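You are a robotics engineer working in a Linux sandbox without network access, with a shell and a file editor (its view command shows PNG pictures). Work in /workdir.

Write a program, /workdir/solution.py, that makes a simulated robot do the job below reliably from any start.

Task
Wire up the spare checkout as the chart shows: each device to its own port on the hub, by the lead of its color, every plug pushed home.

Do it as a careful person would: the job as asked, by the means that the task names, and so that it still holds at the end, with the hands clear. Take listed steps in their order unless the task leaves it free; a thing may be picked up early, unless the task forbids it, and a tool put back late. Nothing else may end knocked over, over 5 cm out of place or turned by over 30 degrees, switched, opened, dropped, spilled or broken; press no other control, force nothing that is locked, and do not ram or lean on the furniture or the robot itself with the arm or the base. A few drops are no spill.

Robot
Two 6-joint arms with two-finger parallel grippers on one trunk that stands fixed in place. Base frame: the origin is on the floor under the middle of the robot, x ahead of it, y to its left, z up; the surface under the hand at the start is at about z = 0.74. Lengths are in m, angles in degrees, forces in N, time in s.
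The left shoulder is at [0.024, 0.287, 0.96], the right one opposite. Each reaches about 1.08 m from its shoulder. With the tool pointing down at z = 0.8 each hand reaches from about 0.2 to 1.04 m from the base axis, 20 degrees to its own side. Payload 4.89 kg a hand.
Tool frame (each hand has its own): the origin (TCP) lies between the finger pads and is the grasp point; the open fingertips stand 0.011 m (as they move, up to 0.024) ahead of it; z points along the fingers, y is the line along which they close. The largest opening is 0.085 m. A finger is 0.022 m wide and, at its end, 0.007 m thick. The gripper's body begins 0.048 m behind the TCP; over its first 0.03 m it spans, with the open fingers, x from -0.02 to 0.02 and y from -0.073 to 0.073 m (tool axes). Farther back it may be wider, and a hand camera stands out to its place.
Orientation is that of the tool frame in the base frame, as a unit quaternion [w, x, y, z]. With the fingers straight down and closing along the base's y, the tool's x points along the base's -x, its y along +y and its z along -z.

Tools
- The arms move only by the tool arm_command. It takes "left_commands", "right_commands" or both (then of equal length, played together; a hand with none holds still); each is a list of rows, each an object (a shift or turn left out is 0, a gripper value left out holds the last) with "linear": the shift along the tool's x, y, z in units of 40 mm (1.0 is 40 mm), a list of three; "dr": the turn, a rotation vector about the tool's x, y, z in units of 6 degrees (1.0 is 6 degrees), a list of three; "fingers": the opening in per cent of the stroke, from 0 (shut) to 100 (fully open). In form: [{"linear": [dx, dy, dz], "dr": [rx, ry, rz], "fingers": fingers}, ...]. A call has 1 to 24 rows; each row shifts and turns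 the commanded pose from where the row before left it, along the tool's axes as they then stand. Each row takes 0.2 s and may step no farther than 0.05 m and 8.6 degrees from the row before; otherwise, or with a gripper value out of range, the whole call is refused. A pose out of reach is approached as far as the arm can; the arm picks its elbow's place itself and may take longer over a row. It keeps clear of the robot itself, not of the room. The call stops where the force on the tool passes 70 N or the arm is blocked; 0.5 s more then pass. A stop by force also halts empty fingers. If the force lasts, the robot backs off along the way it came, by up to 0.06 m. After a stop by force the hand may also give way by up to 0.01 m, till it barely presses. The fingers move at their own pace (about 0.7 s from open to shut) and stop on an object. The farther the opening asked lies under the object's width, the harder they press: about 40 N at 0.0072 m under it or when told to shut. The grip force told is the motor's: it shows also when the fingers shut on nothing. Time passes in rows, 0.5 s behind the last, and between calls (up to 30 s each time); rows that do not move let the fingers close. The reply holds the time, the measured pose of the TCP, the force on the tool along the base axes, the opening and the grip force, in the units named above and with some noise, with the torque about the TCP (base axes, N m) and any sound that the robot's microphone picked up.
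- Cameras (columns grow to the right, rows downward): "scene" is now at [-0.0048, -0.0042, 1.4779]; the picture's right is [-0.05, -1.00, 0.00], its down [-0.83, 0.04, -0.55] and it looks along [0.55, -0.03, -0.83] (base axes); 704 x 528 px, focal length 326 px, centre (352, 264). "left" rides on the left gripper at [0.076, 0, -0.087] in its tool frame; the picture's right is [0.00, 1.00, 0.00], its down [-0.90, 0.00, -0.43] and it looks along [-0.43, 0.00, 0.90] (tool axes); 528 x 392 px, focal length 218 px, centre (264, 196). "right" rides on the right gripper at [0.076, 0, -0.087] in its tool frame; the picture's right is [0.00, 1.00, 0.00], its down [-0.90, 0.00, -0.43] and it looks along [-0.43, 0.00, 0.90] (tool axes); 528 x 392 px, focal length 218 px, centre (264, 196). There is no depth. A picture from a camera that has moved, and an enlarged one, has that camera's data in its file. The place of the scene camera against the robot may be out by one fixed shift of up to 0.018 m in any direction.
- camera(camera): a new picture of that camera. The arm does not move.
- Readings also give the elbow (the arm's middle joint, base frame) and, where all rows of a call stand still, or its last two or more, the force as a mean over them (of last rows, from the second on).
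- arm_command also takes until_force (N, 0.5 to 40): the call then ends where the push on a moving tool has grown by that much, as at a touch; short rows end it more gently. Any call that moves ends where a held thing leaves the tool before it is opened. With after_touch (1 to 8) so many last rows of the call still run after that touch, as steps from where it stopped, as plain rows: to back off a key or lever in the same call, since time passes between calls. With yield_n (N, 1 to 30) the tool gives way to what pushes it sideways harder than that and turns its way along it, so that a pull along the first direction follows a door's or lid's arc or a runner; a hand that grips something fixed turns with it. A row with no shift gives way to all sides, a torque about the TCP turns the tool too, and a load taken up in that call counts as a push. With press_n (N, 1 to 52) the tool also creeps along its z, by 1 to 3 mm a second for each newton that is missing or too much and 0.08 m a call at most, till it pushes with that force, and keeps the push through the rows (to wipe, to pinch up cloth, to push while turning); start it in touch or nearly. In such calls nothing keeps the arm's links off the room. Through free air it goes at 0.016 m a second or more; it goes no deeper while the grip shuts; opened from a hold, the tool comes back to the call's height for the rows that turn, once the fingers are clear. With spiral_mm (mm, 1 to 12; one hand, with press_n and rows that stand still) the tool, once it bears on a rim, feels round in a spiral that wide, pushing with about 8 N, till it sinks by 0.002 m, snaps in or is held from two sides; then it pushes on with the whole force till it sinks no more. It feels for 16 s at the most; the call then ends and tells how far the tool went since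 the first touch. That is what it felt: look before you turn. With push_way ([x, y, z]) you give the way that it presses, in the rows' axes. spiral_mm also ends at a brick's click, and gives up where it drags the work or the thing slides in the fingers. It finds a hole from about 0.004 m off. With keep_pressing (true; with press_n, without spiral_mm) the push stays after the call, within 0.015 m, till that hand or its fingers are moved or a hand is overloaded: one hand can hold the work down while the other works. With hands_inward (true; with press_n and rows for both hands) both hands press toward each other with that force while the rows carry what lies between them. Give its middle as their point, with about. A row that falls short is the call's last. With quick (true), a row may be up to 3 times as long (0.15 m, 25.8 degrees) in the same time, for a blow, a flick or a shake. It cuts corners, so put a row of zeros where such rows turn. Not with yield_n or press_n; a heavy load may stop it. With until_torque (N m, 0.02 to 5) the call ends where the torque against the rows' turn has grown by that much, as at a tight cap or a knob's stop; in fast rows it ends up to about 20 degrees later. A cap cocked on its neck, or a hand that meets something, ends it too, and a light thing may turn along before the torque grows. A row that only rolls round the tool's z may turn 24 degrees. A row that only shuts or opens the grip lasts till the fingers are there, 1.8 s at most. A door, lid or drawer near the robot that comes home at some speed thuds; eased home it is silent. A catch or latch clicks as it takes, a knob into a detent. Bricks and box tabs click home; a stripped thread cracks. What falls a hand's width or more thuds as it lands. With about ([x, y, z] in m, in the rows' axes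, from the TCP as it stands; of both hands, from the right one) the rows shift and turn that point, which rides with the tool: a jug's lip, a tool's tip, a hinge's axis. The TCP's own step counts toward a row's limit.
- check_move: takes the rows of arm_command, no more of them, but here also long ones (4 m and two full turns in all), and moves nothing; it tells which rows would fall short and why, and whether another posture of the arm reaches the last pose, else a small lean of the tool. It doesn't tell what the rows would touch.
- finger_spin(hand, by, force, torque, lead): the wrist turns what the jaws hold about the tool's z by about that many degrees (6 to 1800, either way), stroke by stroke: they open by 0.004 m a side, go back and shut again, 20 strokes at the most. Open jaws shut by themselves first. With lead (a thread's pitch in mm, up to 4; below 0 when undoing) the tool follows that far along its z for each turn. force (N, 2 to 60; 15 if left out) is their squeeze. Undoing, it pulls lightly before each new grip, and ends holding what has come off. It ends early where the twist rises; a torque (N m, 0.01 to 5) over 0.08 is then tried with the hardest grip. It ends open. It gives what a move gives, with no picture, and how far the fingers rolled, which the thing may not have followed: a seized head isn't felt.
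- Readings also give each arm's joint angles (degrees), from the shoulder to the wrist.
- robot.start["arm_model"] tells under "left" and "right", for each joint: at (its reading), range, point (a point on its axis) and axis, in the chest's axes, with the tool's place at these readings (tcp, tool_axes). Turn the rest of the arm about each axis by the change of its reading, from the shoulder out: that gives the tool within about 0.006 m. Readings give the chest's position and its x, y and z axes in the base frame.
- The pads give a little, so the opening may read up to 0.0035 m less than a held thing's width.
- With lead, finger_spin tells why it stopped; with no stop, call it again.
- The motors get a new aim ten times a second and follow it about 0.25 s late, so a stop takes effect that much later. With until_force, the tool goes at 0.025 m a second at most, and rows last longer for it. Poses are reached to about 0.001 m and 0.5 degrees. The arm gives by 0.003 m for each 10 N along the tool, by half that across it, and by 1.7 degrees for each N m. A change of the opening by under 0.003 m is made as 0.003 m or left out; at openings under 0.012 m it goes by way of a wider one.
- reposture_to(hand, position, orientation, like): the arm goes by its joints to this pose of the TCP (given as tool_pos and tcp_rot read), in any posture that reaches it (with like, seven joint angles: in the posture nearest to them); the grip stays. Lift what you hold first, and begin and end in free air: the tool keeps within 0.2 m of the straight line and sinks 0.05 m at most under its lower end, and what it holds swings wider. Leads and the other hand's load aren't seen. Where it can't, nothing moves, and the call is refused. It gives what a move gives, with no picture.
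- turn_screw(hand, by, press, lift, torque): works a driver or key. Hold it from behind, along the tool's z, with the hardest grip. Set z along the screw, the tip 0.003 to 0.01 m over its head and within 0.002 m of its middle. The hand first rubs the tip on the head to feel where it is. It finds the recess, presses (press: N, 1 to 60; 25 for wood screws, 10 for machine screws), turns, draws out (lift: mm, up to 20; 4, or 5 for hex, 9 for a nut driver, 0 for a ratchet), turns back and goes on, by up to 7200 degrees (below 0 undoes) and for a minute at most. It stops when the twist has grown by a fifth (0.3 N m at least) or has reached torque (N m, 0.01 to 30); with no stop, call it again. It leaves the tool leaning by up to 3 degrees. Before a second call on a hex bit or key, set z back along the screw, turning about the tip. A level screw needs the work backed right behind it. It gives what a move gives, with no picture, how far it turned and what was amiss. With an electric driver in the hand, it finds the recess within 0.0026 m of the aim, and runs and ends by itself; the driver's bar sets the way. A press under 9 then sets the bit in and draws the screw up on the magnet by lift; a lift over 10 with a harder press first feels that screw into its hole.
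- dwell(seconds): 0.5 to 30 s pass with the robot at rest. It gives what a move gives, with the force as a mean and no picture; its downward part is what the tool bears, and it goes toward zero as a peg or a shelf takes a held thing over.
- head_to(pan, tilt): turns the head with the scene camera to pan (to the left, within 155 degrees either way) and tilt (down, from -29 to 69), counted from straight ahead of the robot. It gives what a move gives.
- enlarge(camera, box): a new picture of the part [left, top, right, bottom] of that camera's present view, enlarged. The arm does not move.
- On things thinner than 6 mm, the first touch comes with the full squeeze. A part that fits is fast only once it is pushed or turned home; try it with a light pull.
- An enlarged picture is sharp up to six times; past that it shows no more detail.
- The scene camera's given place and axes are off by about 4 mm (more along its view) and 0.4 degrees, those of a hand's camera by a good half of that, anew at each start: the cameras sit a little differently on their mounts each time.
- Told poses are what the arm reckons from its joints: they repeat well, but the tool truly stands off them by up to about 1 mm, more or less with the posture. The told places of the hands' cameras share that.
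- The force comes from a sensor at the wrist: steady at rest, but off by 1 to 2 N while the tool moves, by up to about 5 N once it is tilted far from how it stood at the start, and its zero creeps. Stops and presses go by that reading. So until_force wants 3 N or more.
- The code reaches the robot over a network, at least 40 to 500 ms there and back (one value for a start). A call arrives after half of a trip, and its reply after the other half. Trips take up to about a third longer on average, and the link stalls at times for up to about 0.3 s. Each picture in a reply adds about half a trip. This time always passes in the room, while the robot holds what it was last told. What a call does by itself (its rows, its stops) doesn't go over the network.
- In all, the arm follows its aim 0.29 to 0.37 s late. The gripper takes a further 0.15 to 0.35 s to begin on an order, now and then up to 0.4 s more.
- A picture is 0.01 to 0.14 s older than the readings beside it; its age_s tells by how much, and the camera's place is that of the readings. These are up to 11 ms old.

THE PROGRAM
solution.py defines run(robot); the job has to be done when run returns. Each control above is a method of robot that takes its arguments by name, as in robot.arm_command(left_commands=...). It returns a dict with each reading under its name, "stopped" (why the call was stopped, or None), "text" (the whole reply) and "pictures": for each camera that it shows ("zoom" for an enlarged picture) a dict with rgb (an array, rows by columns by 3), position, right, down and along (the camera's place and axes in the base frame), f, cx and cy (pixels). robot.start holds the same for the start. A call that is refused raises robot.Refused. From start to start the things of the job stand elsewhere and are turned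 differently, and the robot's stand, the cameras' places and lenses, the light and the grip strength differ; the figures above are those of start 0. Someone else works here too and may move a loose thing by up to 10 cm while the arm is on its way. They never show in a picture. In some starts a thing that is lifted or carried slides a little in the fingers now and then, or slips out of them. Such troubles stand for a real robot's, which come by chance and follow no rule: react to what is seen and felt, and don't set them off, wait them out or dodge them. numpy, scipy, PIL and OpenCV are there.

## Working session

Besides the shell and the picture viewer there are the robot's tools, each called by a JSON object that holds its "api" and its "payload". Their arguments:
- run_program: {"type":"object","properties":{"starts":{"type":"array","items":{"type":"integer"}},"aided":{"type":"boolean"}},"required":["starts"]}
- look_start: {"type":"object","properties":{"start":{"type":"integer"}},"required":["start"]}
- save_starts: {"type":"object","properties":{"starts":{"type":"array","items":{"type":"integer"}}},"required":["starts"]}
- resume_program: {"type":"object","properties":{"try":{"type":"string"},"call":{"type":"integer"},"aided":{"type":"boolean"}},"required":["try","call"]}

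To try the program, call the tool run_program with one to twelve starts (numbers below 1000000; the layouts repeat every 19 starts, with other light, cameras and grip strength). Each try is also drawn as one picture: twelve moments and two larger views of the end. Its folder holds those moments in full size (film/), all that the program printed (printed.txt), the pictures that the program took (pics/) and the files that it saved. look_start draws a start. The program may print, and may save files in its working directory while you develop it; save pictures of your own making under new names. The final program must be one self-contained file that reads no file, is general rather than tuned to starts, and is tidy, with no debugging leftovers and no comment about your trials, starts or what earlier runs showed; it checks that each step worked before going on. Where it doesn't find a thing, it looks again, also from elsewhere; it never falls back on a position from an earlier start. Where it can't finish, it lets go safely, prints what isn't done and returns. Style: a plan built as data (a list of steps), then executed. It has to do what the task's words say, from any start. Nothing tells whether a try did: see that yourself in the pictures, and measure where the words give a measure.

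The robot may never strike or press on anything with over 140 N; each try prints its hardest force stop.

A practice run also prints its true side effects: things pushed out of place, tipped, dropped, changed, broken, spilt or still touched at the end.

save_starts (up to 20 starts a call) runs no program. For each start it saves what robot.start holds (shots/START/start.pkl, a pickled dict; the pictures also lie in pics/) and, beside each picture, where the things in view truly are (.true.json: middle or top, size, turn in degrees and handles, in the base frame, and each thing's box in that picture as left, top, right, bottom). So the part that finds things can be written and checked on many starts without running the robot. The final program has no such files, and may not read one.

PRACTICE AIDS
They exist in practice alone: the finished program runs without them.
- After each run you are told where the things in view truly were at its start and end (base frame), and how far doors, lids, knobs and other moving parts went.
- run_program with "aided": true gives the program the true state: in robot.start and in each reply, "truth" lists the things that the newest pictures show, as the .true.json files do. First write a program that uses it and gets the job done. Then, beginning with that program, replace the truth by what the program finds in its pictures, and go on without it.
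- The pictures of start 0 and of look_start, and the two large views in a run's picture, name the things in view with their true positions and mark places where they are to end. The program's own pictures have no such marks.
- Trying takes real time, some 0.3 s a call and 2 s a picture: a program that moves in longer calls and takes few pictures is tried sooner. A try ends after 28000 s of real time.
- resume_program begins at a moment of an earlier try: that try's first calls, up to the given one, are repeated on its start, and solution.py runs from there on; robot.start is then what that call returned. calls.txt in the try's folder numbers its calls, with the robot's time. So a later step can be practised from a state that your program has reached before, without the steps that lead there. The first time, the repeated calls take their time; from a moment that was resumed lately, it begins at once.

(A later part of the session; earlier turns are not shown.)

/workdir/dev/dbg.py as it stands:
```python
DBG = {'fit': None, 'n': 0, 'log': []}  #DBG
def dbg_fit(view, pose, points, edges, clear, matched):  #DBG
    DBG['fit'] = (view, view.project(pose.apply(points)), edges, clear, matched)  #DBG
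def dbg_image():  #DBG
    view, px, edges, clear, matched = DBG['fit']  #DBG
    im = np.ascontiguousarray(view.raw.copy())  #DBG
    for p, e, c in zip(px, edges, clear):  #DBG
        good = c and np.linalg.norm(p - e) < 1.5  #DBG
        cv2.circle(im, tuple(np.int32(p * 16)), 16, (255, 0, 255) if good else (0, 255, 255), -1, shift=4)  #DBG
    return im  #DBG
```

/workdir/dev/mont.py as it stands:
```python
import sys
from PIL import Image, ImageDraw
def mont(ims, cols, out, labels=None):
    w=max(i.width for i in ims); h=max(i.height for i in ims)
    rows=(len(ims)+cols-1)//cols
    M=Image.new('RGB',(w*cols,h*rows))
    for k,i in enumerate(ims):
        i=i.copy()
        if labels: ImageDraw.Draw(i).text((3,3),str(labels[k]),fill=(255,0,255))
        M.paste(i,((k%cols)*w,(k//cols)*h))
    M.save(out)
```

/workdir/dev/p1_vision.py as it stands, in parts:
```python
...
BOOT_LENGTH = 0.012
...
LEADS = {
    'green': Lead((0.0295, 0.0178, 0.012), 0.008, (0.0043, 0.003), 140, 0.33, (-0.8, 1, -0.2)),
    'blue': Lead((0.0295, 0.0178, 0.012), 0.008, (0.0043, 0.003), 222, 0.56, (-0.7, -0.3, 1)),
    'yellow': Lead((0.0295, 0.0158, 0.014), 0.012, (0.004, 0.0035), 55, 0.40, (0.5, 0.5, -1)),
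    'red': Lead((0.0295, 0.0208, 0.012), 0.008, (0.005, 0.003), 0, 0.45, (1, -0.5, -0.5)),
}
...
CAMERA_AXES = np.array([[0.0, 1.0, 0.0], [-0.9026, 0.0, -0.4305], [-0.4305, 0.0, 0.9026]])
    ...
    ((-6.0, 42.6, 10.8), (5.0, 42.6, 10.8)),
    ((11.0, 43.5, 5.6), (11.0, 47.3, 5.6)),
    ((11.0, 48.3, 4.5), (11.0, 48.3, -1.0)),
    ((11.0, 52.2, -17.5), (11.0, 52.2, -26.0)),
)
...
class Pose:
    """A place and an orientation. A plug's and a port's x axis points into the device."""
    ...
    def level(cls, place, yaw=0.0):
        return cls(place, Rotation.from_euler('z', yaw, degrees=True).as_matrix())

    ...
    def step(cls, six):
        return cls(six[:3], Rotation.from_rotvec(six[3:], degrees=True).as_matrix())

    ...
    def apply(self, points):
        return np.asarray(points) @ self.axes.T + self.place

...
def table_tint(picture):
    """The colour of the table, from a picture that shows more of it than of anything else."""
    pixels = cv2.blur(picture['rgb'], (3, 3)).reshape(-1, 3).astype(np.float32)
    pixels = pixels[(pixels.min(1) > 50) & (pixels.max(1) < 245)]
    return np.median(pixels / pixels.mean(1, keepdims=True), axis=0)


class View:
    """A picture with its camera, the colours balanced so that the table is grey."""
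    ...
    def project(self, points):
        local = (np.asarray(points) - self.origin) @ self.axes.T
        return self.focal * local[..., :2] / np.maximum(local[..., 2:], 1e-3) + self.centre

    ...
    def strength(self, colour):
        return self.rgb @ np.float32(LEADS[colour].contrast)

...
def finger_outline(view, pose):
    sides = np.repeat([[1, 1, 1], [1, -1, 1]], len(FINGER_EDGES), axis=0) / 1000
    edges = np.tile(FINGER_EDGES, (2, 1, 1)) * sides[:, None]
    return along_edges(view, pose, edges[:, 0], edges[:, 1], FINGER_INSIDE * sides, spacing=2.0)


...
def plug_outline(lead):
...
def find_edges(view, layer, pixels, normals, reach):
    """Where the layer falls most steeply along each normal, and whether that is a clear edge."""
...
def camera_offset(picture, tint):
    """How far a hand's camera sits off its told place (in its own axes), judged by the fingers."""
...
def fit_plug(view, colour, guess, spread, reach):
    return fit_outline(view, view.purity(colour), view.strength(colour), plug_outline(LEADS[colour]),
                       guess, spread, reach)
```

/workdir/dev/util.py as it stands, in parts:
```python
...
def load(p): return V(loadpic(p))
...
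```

View /workdir/dev/a.png

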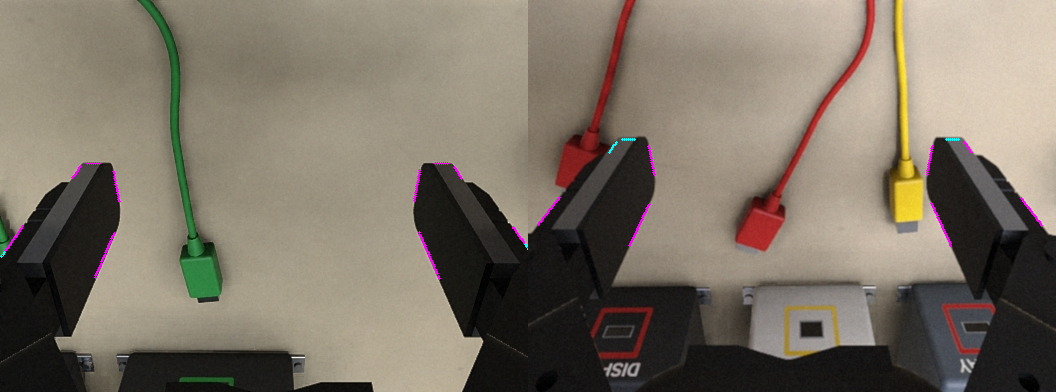

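```bash
cd /workdir; cat > dev/t2.py <<'E'
import pickle,sys
exec(open('/workdir/dev/p1_vision.py').read()); exec(open('/workdir/dev/dbg.py').read())
np.set_printoptions(linewidth=200,suppress=True,precision=2)
pics=[];ba=[]
for run in ('004','006'):
    L=pickle.load(open(f'runs/{run}_start0/log.pkl','rb')); d=np.load(f'runs/{run}_start0/delta.npy')[:6]
    pics.append(L[0]['pic']); ba.append((d[:3]+np.cross(d[3:],[0,.017,.113]))*1e3)
for s in range(19):
    st=pickle.load(open(f'shots/{s}/start.pkl','rb'))
    pics+=[st['pictures'][h] for h in ('left','right')]
base=np.array(FINGER_EDGES); dirs=np.array([[1,0,0],[0,0,1],[0,0,1],[0,1,0],[0,1,0.]])
par=np.zeros(5)
for it in range(3):
    FINGER_EDGES=base+(par[:,None]*dirs)[:,None]
    obs=[];O=[]
    for p in pics:
        o,m=camera_offset(p,np.ones(3)); view=DBG['fit'][0]; pose=Pose(-CAMERA_AXES.T@o)
        P,N=finger_outline(view,pose); e,c=find_edges(view,-view.rgb.mean(2),view.project(pose.apply(P)),N,3)
        Q=P*1e3; Q[:,1]=abs(Q[:,1]); seg=np.argmin(np.linalg.norm(Q[:,None]-FINGER_EDGES[None,:,0],axis=2)+np.linalg.norm(Q[:,None]-FINGER_EDGES[None,:,1],axis=2)-np.linalg.norm(FINGER_EDGES[:,0]-FINGER_EDGES[:,1],axis=1),1)
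        D=dirs[seg].copy(); D[:,1]*=np.sign(P[:,1])
        obs.append((view,P[c],N[c],e[c],seg[c],D[c])); O.append(o*1e3)
    def res(x):
        r=[]
        for k,(v,P,N,e,seg,D) in enumerate(obs):
            r.append(((v.project(P+D*x[seg,None]/1e3-CAMERA_AXES.T@x[5+3*k:8+3*k]/1e3)-e)*N).sum(1)*(2 if k<2 else 1))
        o=x[5:].reshape(-1,3)
        return np.concatenate(r+[(o[:2]-ba).mean(0)*3,o[2:].mean(0)*[6,6,2]])
    s=least_squares(res,np.r_[np.zeros(5),np.ravel(O)],loss='soft_l1',f_scale=.4,max_nfev=15); par+=s.x[:5]; o=s.x[5:].reshape(-1,3)
    print(par,o[:2],ba,o[2:].mean(0),np.median(abs(s.fun)))
    for k in range(2):
        v,P,N,e,seg,D=obs[k]; r=((v.project(P+D*s.x[seg,None]/1e3-CAMERA_AXES.T@o[k]/1e3)-e)*N).sum(1)
        print([np.round(np.median(r[(seg==j)&(P[:,1]*sg>0)]),2) for j in range(5) for sg in (1,-1)])
print(base+(par[:,None]*dirs)[:,None])
E
python3 dev/t2.py
```

```text
[ 2.1  -0.77  3.6   2.13  1.96] [[-0.83 -2.69 -3.75]
 [ 0.43  0.12  2.44]] [array([-0.46, -0.91, -3.03]), array([0.45, 2.26, 3.74])] [ 0.01 -1.65 -0.66] 0.16133567156649242
[np.float64(-0.23), np.float64(-0.15), np.float64(0.07), np.float64(-0.14), np.float64(0.33), np.float64(-0.14), np.float64(0.06), np.float64(0.09), np.float64(-0.4), np.float64(-0.92)]
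[np.float64(0.03), np.float64(0.09), np.float64(0.29), np.float64(-0.14), np.float64(-0.07), np.float64(-0.11), np.float64(-0.24), np.float64(nan), np.float64(0.34), np.float64(-0.0)]
[ 2.19 -0.27  4.18  2.33  2.01] [[-0.82 -3.   -3.37]
 [ 0.44 -0.18  2.87]] [array([-0.46, -0.91, -3.03]), array([0.45, 2.26, 3.74])] [ 0.01 -1.95 -0.18] 0.1696598518862148
[np.float64(-0.17), np.float64(-0.12), np.float64(0.12), np.float64(-0.09), np.float64(0.12), np.float64(-0.3), np.float64(0.38), np.float64(0.44), np.float64(-0.58), np.float64(-1.17)]
[np.float64(0.07), np.float64(0.06), np.float64(0.28), np.float64(-0.21), np.float64(0.06), np.float64(-0.26), np.float64(0.06), np.float64(nan), np.float64(0.24), np.float64(-0.03)]
[ 2.22 -0.27  4.23  2.47  2.03] [[-0.82 -3.03 -3.4 ]
 [ 0.44 -0.21  2.85]] [array([-0.46, -0.91, -3.03]), array([0.45, 2.26, 3.74])] [ 0.01 -1.97 -0.18] 0.17412384276096818
[np.float64(-0.14), np.float64(-0.09), np.float64(0.15), np.float64(-0.08), np.float64(0.1), np.float64(-0.29), np.float64(0.74), np.float64(0.79), np.float64(-0.63), np.float64(-1.29)]
[np.float64(0.1), np.float64(0.05), np.float64(0.32), np.float64(-0.2), np.float64(0.08), np.float64(-0.32), np.float64(0.38), np.float64(nan), np.float64(0.2), np.float64(-0.06)]
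[[[ -8.78  42.6  -12.  ]
  [ -8.78  42.6    4.  ]]

 [[ -6.    42.6   10.53]
  [  5.    42.6   10.53]]

 [[ 11.    43.5    9.83]
  [ 11.    47.3    9.83]]

 [[ 11.    50.77   4.5 ]
  [ 11.    50.77  -1.  ]]

 [[ 11.    54.23 -17.5 ]
  [ 11.    54.23 -26.  ]]]
numpy/_core/fromnumeric.py:3860: RuntimeWarning: Mean of empty slice.
  return _methods._mean(a, axis=axis, dtype=dtype,
numpy/_core/_methods.py:144: RuntimeWarning: invalid value encountered in scalar divide
  ret = ret.dtype.type(ret / rcount)
```

```bash
cd /workdir; sed -i 's/(o\[:2\]-ba).mean(0)\*3,o\[2:\].mean(0)\*\[6,6,2\]/np.tile([x[0]*10,x[1]*10],50)/; s/^par=np.zeros(5)/par=np.array([0,0,1.2,0.5,0.])/' dev/t2.py; python3 dev/t2.py 2>/dev/null | sed 's/np.float64//g'
```

```text
[0.   0.   1.3  0.56 0.23] [[-0.82 -1.1  -2.15]
 [ 0.42  1.63  4.01]] [array([-0.46, -0.91, -3.03]), array([0.45, 2.26, 3.74])] [ 0.02 -0.08  0.95] 0.16245741795164392
[(-0.25), (-0.23), (0.06), (-0.15), (0.32), (-0.15), (0.08), (-0.02), (-0.52), (-1.2)]
[(0.11), (0.22), (0.27), (-0.11), (-0.12), (-0.15), (-0.12), (nan), (0.38), (0.05)]
[0.   0.   1.3  0.56 0.22] [[-0.82 -1.11 -2.15]
 [ 0.42  1.63  4.02]] [array([-0.46, -0.91, -3.03]), array([0.45, 2.26, 3.74])] [ 0.01 -0.08  0.95] 0.15952441089945338
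[(-0.23), (-0.2), (0.05), (-0.15), (0.29), (-0.18), (0.09), (-0.04), (-0.57), (-1.28)]
[(0.11), (0.22), (0.28), (-0.12), (-0.12), (-0.15), (-0.09), (nan), (0.37), (0.04)]
[0.   0.   1.3  0.56 0.23] [[-0.82 -1.11 -2.16]
 [ 0.42  1.62  4.02]] [array([-0.46, -0.91, -3.03]), array([0.45, 2.26, 3.74])] [ 0.01 -0.08  0.95] 0.15957907800669618
[(-0.23), (-0.2), (0.05), (-0.15), (0.29), (-0.18), (0.09), (-0.04), (-0.58), (-1.28)]
[(0.11), (0.22), (0.28), (-0.12), (-0.12), (-0.15), (-0.09), (nan), (0.37), (0.04)]
[[[-11.    42.6  -12.  ]
  [-11.    42.6    4.  ]]

 [[ -6.    42.6   10.8 ]
  [  5.    42.6   10.8 ]]

 [[ 11.    43.5    6.9 ]
  [ 11.    47.3    6.9 ]]

 [[ 11.    48.86   4.5 ]
  [ 11.    48.86  -1.  ]]

 [[ 11.    52.43 -17.5 ]
  [ 11.    52.43 -26.  ]]]
```

```bash
cd /workdir; python3 - <<'E'
s=open('dev/p1_vision.py').read()
s=s.replace("((11.0, 43.5, 5.6), (11.0, 47.3, 5.6))","((11.0, 43.5, 6.9), (11.0, 47.5, 6.9))").replace("((11.0, 48.3, 4.5), (11.0, 48.3, -1.0))","((11.0, 48.85, 5.0), (11.0, 48.85, -1.0))").replace("((11.0, 52.2, -17.5), (11.0, 52.2, -26.0))","((11.0, 52.45, -17.5), (11.0, 52.45, -26.0))")
open('dev/p1_vision.py','w').write(s)
E
cat > dev/t3.py <<'E'
import pickle,sys
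exec(open('/workdir/dev/p1_vision.py').read()); exec(open('/workdir/dev/dbg.py').read())
from mont import *
np.set_printoptions(linewidth=200,suppress=True,precision=2)
ims=[]
for run,col,c,yaw in (('004','green',[.473,.2656,.7465],7.3),('006','yellow',[.468,-.134,.7475],7),('006','red',[.447,-.313,.7465],-25)):
    L=pickle.load(open(f'runs/{run}_start0/log.pkl','rb')); d=np.load(f'runs/{run}_start0/delta.npy')[:6]
    t=table_tint(L[0]['pic']); o,m=camera_offset(L[0]['pic'],t)
    vs=[View(l['pic'],t,o) for l in L if l['tag']==col]
    for it in range(3):
        lead=LEADS[col]; obs=[]; poses=[]
        for v in vs:
            pose,m=fit_plug(v,col,Pose.level(c,yaw),[.005,.005,.003,2,2,10],.004)
            if it==2: print(col,pose.place*1e3,Rotation.from_matrix(pose.axes).as_euler('xyz',degrees=True),round(m,2)); ims.append(Image.fromarray(dbg_image()))
            P,N=plug_outline(lead)(v,pose); e,k=find_edges(v,v.strength(col),v.project(pose.apply(P)),N,4); obs.append((v,P[k],N[k],e[k])); poses.append(pose)
        def res(x):
            r=[]
            for k,(v,P,N,e) in enumerate(obs):
                boot=P[:,0]<-lead.body[0]/2-1e-4; w=np.clip(1+(P[:,0]+lead.body[0]/2)/BOOT_LENGTH,0,1)
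                Q=P+np.where(boot[:,None],np.c_[-x[0]/2+0*w,P[:,1]/.004*(w*x[3]+(1-w)*x[5]),P[:,2]/.003*(w*x[4]+(1-w)*x[6])],np.sign(P)*x[:3]/2)/1e3
                pose=poses[0]@Pose.step(x[7:13]*[1e-3,1e-3,1e-3,1,1,1])
                r.append(((v.project(pose.apply(Q)+x[13+3*k:16+3*k]/1e3)-e)*N).sum(1))
            return np.concatenate(r+[x[13:]*4])
        s=least_squares(res,np.zeros(13+3*len(vs)),loss='soft_l1',f_scale=.6); x=s.x
        LEADS[col]=lead._replace(body=tuple(np.array(lead.body)+x[:3]/1e3),boot=tuple(np.array(lead.boot)+x[3:5]/1e3))
        print(np.array(LEADS[col].body)*1e3,np.array(LEADS[col].boot)*1e3,x[5:7],(poses[0]@Pose.step(x[7:13]*[1e-3,1e-3,1e-3,1,1,1])).place*1e3,np.median(abs(s.fun)),x[13:])
    # tip length
    from util import V
mont(ims,5,'dev/a.png')
E
python3 dev/t3.py
```

```text
[29.56 17.72 12.01] [4.26 4.76] [-0.17 -0.34] [472.78 265.39 746.77] 0.10753655314986578 [-0.32 -0.13  0.33  0.23 -0.02 -0.16  0.29  0.01 -0.38 -0.22 -0.01 -0.    0.    0.2   0.17]
[29.58 17.72 12.02] [4.25 4.75] [-0.15 -0.28] [472.8  265.39 746.76] 0.11256385854089343 [-0.3  -0.12  0.3   0.17 -0.03 -0.08  0.27  0.01 -0.38 -0.23  0.   -0.02  0.02  0.16  0.12]
green [472.44 265.27 747.14] [0.2  0.02 7.46] 1.0
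green [472.99 265.36 746.56] [-0.02  0.73  7.41] 0.98
green [473.28 265.43 745.52] [ 0.19 -1.92  7.37] 0.99
green [472.57 265.42 746.69] [ 0.09 -0.3   7.28] 0.97
green [472.8  265.57 746.9 ] [ 0.08 -0.18  7.43] 0.99
[29.59 17.73 12.01] [4.24 4.73] [-0.16 -0.22] [472.79 265.39 746.76] 0.1129316992040992 [-0.28 -0.12  0.28  0.16 -0.03 -0.07  0.27  0.01 -0.39 -0.24  0.   -0.02  0.02  0.16  0.11]
[29.81 15.87 14.08] [4.3  4.56] [-0.12 -0.26] [ 467.09 -133.92  747.6 ] 0.1521259274002228 [ 0.15 -0.03 -0.   -0.04  0.14 -0.22 -0.15  0.05  0.04  0.03  0.03 -0.03  0.01 -0.38  0.21]
[29.81 15.87 14.08] [4.29 4.6 ] [-0.14 -0.18] [ 467.09 -133.92  747.6 ] 0.1509280194183105 [ 0.14 -0.03 -0.   -0.04  0.14 -0.24 -0.15  0.05  0.04  0.03  0.02 -0.04  0.01 -0.4   0.24]
yellow [ 467.26 -133.92  747.6 ] [0.01 0.17 6.87] 1.0
yellow [ 467.14 -133.76  746.99] [-0.24  0.7   6.79] 0.99
yellow [ 466.97 -133.78  747.51] [-0.5  -0.64  6.46] 0.98
yellow [ 467.17 -133.96  747.45] [-0.28 -0.32  6.85] 0.98
yellow [ 467.15 -134.43  747.99] [-1.09 -1.12  6.09] 0.99
[29.81 15.87 14.08] [4.29 4.61] [-0.14 -0.18] [ 467.09 -133.92  747.6 ] 0.15313961322058398 [ 0.14 -0.03 -0.   -0.04  0.14 -0.24 -0.15  0.05  0.04  0.03  0.03 -0.04  0.01 -0.4   0.24]
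[29.79 20.88 11.88] [4.45 4.94] [-0.24 -0.3 ] [ 445.66 -311.81  746.62] 0.16781000216820124 [ 0.01 -0.07  0.24  0.34  0.07 -0.98 -0.55 -0.03  0.15  0.16  0.04 -0.25 -0.18 -0.01  0.05]
[29.83 20.84 11.92] [4.28 4.75] [-0.17 -0.17] [ 445.61 -311.77  746.6 ] 0.11969372528262703 [ 0.03 -0.09  0.29  0.1   0.17 -0.12 -0.49 -0.05  0.14  0.19  0.   -0.23 -0.1   0.01 -0.02]
red [ 445.65 -311.85  746.89] [  0.22   0.06 -25.07] 1.0
red [ 445.73 -311.61  746.39] [ -0.18   1.11 -25.14] 0.98
red [ 445.16 -311.79  746.67] [  0.39  -0.01 -25.08] 0.98
red [ 445.8  -311.83  746.28] [ -0.23  -0.19 -25.15] 0.98
red [ 445.57 -311.65  746.45] [  0.24  -0.05 -25.17] 0.98
[29.85 20.84 11.92] [4.27 4.69] [-0.15 -0.15] [ 445.61 -311.76  746.6 ] 0.1302820867308232 [ 0.04 -0.11  0.28  0.07  0.18 -0.05 -0.48 -0.05  0.12  0.19 -0.01 -0.24 -0.09  0.03 -0.06]
```

View /workdir/dev/a.png

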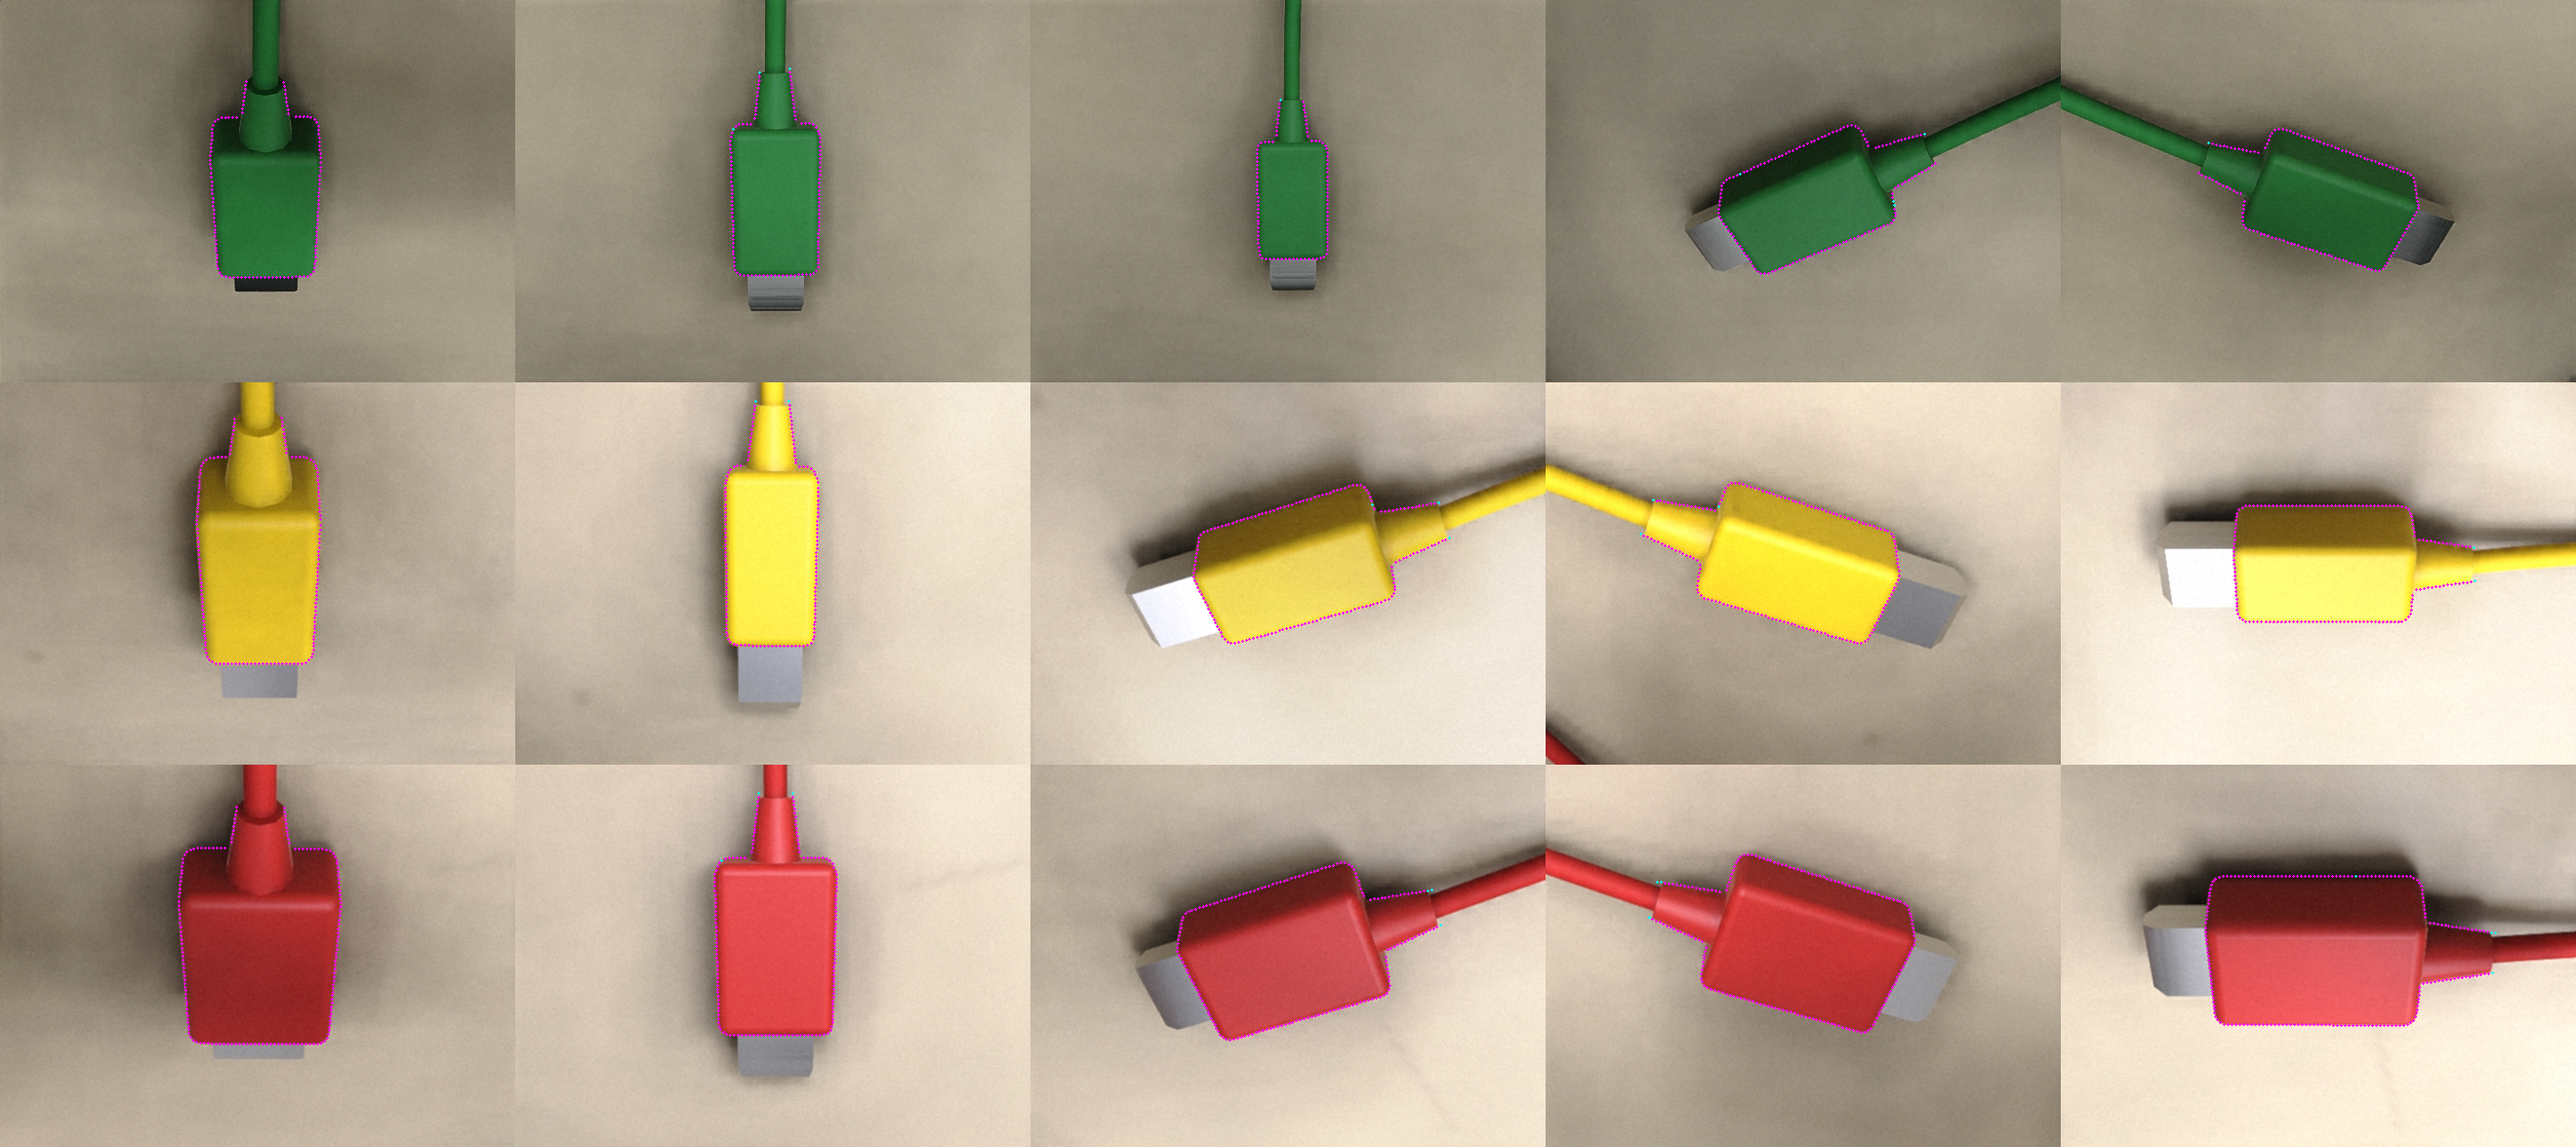

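```bash
cd /workdir; ls; ls dev runs; cat dev/p1_vision.py
```

```text
dev
pics
runs
shots
solution.py
start0
dev:
__pycache__
a.png
b.png
ba.py
base.py
cols.py
dbg.py
exp_common.py
f004.png
f006.png
fing.py
m0.png
m1.png
mont.py
p1_vision.py
pfit.py
show.py
t1.py
t2.py
t3.py
util.py

runs:
002_start1
003_start0
004_start0
005_start0
006_start0
"""Wire up the spare checkout: each device to its port on the hub, by the lead of its colour.

A device's port and its port on the hub both carry a frame in the colour of the lead that the
chart draws between them. The program finds the frames and the plugs, builds a plan of steps,
and runs it. Lengths are in m, angles in degrees, forces in N.
"""
import itertools
from collections import namedtuple

import cv2
import numpy as np
from scipy import ndimage
from scipy.optimize import least_squares
from scipy.spatial.transform import Rotation

# ---------------------------------------------------------------- the things and the robot

TABLE_Z = 0.741
PORT_HEIGHT = 0.032
FRAME_HALF = np.array([0.01603, 0.01451])
FRAME_LINE = 0.00263
CORD_THICKNESS = 0.004
BODY_ROUNDING = 0.002
BOOT_LENGTH = 0.012

# body: the plug's length, width and height; tip: the length of the part that goes into the port;
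# boot: the strain relief's half width and half height at the body;
# hue, saturation, contrast: how the colour shows in a picture whose table is balanced to grey.
Lead = namedtuple('Lead', 'body tip boot hue saturation contrast')
LEADS = {
    'green': Lead((0.0295, 0.0178, 0.012), 0.008, (0.0043, 0.003), 140, 0.33, (-0.8, 1, -0.2)),
    'blue': Lead((0.0295, 0.0178, 0.012), 0.008, (0.0043, 0.003), 222, 0.56, (-0.7, -0.3, 1)),
    'yellow': Lead((0.0295, 0.0158, 0.014), 0.012, (0.004, 0.0035), 55, 0.40, (0.5, 0.5, -1)),
    'red': Lead((0.0295, 0.0208, 0.012), 0.008, (0.005, 0.003), 0, 0.45, (1, -0.5, -0.5)),
}

CAMERA_PLACE = np.array([0.0755, 0.0, -0.0873])
CAMERA_AXES = np.array([[0.0, 1.0, 0.0], [-0.9026, 0.0, -0.4305], [-0.4305, 0.0, 0.9026]])
HAND_FOCAL, HAND_PICTURE = 217.6, np.array([528, 392])

# Edges of a fully open finger as its hand's camera sees them, in mm along the tool's axes.
FINGER_INSIDE = (5.0, 43.0, -2.0)
FINGER_EDGES = (
    ((-11.0, 42.6, -12.0), (-11.0, 42.6, 4.0)),
    ((-6.0, 42.6, 10.8), (5.0, 42.6, 10.8)),
    ((11.0, 43.5, 6.9), (11.0, 47.5, 6.9)),
    ((11.0, 48.85, 5.0), (11.0, 48.85, -1.0)),
    ((11.0, 52.45, -17.5), (11.0, 52.45, -26.0)),
)

UP = np.array([0.0, 0.0, 1.0])


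class Trouble(Exception):
    """A step did not work; the plan may try it again."""


# ---------------------------------------------------------------- geometry

class Pose:
    """A place and an orientation. A plug's and a port's x axis points into the device."""

    def __init__(self, place=(0, 0, 0), axes=np.eye(3)):
        self.place, self.axes = np.array(place, float), np.array(axes, float)

    @classmethod
    def level(cls, place, yaw=0.0):
        return cls(place, Rotation.from_euler('z', yaw, degrees=True).as_matrix())

    @classmethod
    def step(cls, six):
        return cls(six[:3], Rotation.from_rotvec(six[3:], degrees=True).as_matrix())

    def __matmul__(self, other):
        return Pose(self.apply(other.place), self.axes @ other.axes)

    def apply(self, points):
        return np.asarray(points) @ self.axes.T + self.place

    def inverse(self):
        return Pose(-self.axes.T @ self.place, self.axes.T)

    def shifted(self, shift):
        return Pose(self.place + shift, self.axes)

    def ahead(self, distance):
        return self.shifted(distance * self.axes[:, 0])

    def to(self, other):
        """The shift and the rotation vector that lead to the other pose, in this pose's axes."""
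        between = self.inverse() @ other
        return np.r_[between.place, Rotation.from_matrix(between.axes).as_rotvec(degrees=True)]

    @property
    def yaw(self):
        return np.degrees(np.arctan2(self.axes[1, 0], self.axes[0, 0]))


def leaning(place, tilt):
    """A tool that points down and forward by tilt, with its camera behind it."""
    turn = Rotation.from_euler('y', -tilt, degrees=True).as_matrix()
    return Pose(place, turn @ np.diag([-1.0, 1.0, -1.0]))


def unit(vectors):
    return vectors / np.maximum(np.linalg.norm(vectors, axis=-1, keepdims=True), 1e-12)


# ---------------------------------------------------------------- pictures

def table_tint(picture):
    """The colour of the table, from a picture that shows more of it than of anything else."""
    pixels = cv2.blur(picture['rgb'], (3, 3)).reshape(-1, 3).astype(np.float32)
    pixels = pixels[(pixels.min(1) > 50) & (pixels.max(1) < 245)]
    return np.median(pixels / pixels.mean(1, keepdims=True), axis=0)


class View:
    """A picture with its camera, the colours balanced so that the table is grey."""

    def __init__(self, picture, tint, offset=(0, 0, 0)):
        left, _, right = np.linalg.svd([picture['right'], picture['down'], picture['along']])
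        self.axes = left @ right
        self.origin = np.array(picture['position']) + np.array(offset) @ self.axes
        self.focal = picture['f']
        self.centre = np.array([picture['cx'], picture['cy']]) - 0.5
        self.size = np.array(picture['rgb'].shape[1::-1])
        self.raw = picture['rgb']  #DBG
        self.rgb = cv2.GaussianBlur(picture['rgb'].astype(np.float32), (0, 0), 0.8) / np.float32(tint)

    def project(self, points):
        local = (np.asarray(points) - self.origin) @ self.axes.T
        return self.focal * local[..., :2] / np.maximum(local[..., 2:], 1e-3) + self.centre

    def on_level(self, pixel, z):
        ray = np.r_[(pixel - self.centre) / self.focal, 1.0] @ self.axes
        return self.origin + ray * (z - self.origin[2]) / ray[2]

    def shows(self, pixels, margin=4):
        return np.all((pixels > margin) & (pixels < self.size - margin), axis=-1)

    def sample(self, layer, points):
        """The layer's values where a grid of points falls in the picture; 0 outside it."""
        return cv2.remap(layer, np.float32(self.project(points)), None, cv2.INTER_LINEAR)

    def strength(self, colour):
        return self.rgb @ np.float32(LEADS[colour].contrast)

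    def purity(self, colour):
        """Like strength, but about the same in light and in shadow."""
        return 100 * self.strength(colour) / (self.rgb.max(2) + 15)

    def mask(self, colour):
        lead = LEADS[colour]
        hue, saturation, value = cv2.split(cv2.cvtColor(self.rgb, cv2.COLOR_RGB2HSV))
        near = np.abs((hue - lead.hue + 180) % 360 - 180) < 26
        return np.float32(near & (saturation > lead.saturation) & (saturation * value > 16))


# ---------------------------------------------------------------- fitting a shape to a picture

def along_edges(view, pose, starts, ends, inside, spacing=4.0):
    """Points along a shape's edges, and their normals in the picture, away from inside."""
    first, last = view.project(pose.apply(starts)), view.project(pose.apply(ends))
    lengths = np.linalg.norm(last - first, axis=1)
    marks = np.arange(spacing / 2, lengths.sum(), spacing)
    edge = np.searchsorted(np.cumsum(lengths), marks)
    share = 1 - (np.cumsum(lengths)[edge] - marks) / lengths[edge]
    normals = unit(last - first)[:, ::-1] * [1, -1]
    normals *= np.sign(np.sum(normals * (first - view.project(pose.apply(inside))), axis=1))[:, None]
    return starts[edge] + share[:, None] * (ends - starts)[edge], normals[edge]


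def hull_of(view, pose, cloud):
    """The points of a convex part that make its outline in the picture, in their order."""
    return cloud[cv2.convexHull(np.float32(view.project(pose.apply(cloud))), returnPoints=False)[:, 0]]


def finger_outline(view, pose):
    sides = np.repeat([[1, 1, 1], [1, -1, 1]], len(FINGER_EDGES), axis=0) / 1000
    edges = np.tile(FINGER_EDGES, (2, 1, 1)) * sides[:, None]
    return along_edges(view, pose, edges[:, 0], edges[:, 1], FINGER_INSIDE * sides, spacing=2.0)


def frame_outline(view, pose):
    ring = np.array([[-1, -1], [1, -1], [1, 1], [-1, 1]])
    points, normals = [], []
    for half, sign in ((FRAME_HALF, 1), (FRAME_HALF - FRAME_LINE, -1)):
        corners = np.c_[np.zeros(4), ring * half]
        sides = np.roll(corners, -1, axis=0) - corners
        on_edge, outward = along_edges(view, pose, corners + 0.12 * sides, corners + 0.88 * sides, np.zeros(3))
        points.append(on_edge)
        normals.append(sign * outward)
    return np.vstack(points), np.vstack(normals)


def plug_parts(lead):
    """The body and the boot as clouds of points, about the middle of the body."""
    octant = unit(np.array([p for p in itertools.product(range(5), repeat=3) if max(p) == 4], float))
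    corner = np.array(lead.body) / 2 - BODY_ROUNDING + BODY_ROUNDING * octant
    body = np.vstack([corner * signs for signs in itertools.product((-1, 1), repeat=3)])
    angles = np.linspace(0, 2 * np.pi, 24, endpoint=False)
    ring = np.c_[np.zeros(24), np.cos(angles), np.sin(angles)]
    rear = np.array([-lead.body[0] / 2, 0, 0])
    boot = np.vstack([rear + ring * [0, *lead.boot], rear - [BOOT_LENGTH, 0, 0] + ring * 0.0027])
    return body, boot


def plug_outline(lead):
    parts = plug_parts(lead)

    def outline(view, pose):
        hulls = [hull_of(view, pose, part) for part in parts]
        points, normals = [], []
        for hull, other in zip(hulls, hulls[::-1]):
            on_edge, outward = along_edges(view, pose, hull, np.roll(hull, -1, axis=0), hull.mean(0))
            cover = np.float32(view.project(pose.apply(other)))
            free = [cv2.pointPolygonTest(cover, tuple(pixel), True) < -3
                    for pixel in view.project(pose.apply(on_edge))]
            free &= on_edge[:, 0] > -lead.body[0] / 2 - BOOT_LENGTH + 0.001
            points.append(on_edge[free])
            normals.append(outward[free])
        return np.vstack(points), np.vstack(normals)

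    return outline


def find_edges(view, layer, pixels, normals, reach):
    """Where the layer falls most steeply along each normal, and whether that is a clear edge."""
    offsets = np.arange(-reach - 2, reach + 2.01, 0.25)
    lines = np.float32(pixels[:, None] + offsets[None, :, None] * normals[:, None])
    profile = ndimage.map_coordinates(layer, [lines[..., 1], lines[..., 0]], order=1, mode='nearest')
    fall = -4 * ndimage.gaussian_filter1d(profile, 3, axis=1, order=1, mode='nearest')
    peak = 8 + fall[:, 8:-8].argmax(1)
    before, best, after = (fall[np.arange(len(peak)), peak + k] for k in (-1, 0, 1))
    fine = np.clip(0.5 * (before - after) / np.minimum(before - 2 * best + after, -1e-6), -1, 1)
    edges = pixels + (offsets[peak] + 0.25 * fine)[:, None] * normals
    return edges, (best > 2.5) & (best >= np.maximum(before, after)) & view.shows(edges)


def fit_outline(view, coarse, fine, outline, guess, spread, reach):
    """Move a shape from its guessed pose till its outline lies on the picture's edges.

    spread tells how far the guess may be off along and about its own axes, reach how far (in m)
    an edge is looked for at first. Gives the pose and the share of the outline that was matched.
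    """
    spread = np.array(spread, float)
    state, matched = np.zeros(6), 0.0
    widest = reach * view.focal / np.linalg.norm(guess.place - view.origin)
    reaches = list(np.geomspace(max(widest, 4), 4, 6)) + [2.5, 2.5]
    for pixels_wide in reaches:
        pose = guess @ Pose.step(state * spread)
        points, normals = outline(view, pose)
        edges, clear = find_edges(view, coarse if pixels_wide > 3 else fine,
                                  view.project(pose.apply(points)), normals, pixels_wide)
        if clear.sum() < 12:
            return pose, 0.0
        scale = max(0.6, pixels_wide / 5)

        def misses(trial):
            seen = view.project((guess @ Pose.step(trial * spread)).apply(points))
            return np.sum((seen - edges) * normals, axis=1)[clear]

        def cost(trial):
            miss = misses(trial) / scale
            return np.r_[0.5 * np.sign(miss) * np.sqrt(np.log1p(miss ** 2)), trial]

        state = least_squares(cost, state, max_nfev=25).x
        matched = np.sum(np.abs(misses(state)) < 1.5) / len(points)
    pose = guess @ Pose.step(state * spread)
    dbg_fit(view, pose, points, edges, clear, matched)  #DBG
    return pose, matched


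def camera_offset(picture, tint):
    """How far a hand's camera sits off its told place (in its own axes), judged by the fingers."""
    mounted = dict(picture, position=CAMERA_PLACE, right=CAMERA_AXES[0], down=CAMERA_AXES[1], along=CAMERA_AXES[2])
    view = View(mounted, tint)
    darkness = -view.rgb.mean(2)
    tips = Pose()
    for reach in (0.008, 0.002):
        tips, matched = fit_outline(view, darkness, darkness, finger_outline, tips, [0.004] * 3 + [0.01] * 3, reach)
    return -CAMERA_AXES @ tips.place, matched


def fit_port(view, colour, guess, spread, reach):
    layer = view.strength(colour)
    return fit_outline(view, layer, layer, frame_outline, guess, spread, reach)


def fit_plug(view, colour, guess, spread, reach):
    return fit_outline(view, view.purity(colour), view.strength(colour), plug_outline(LEADS[colour]),
                       guess, spread, reach)
```

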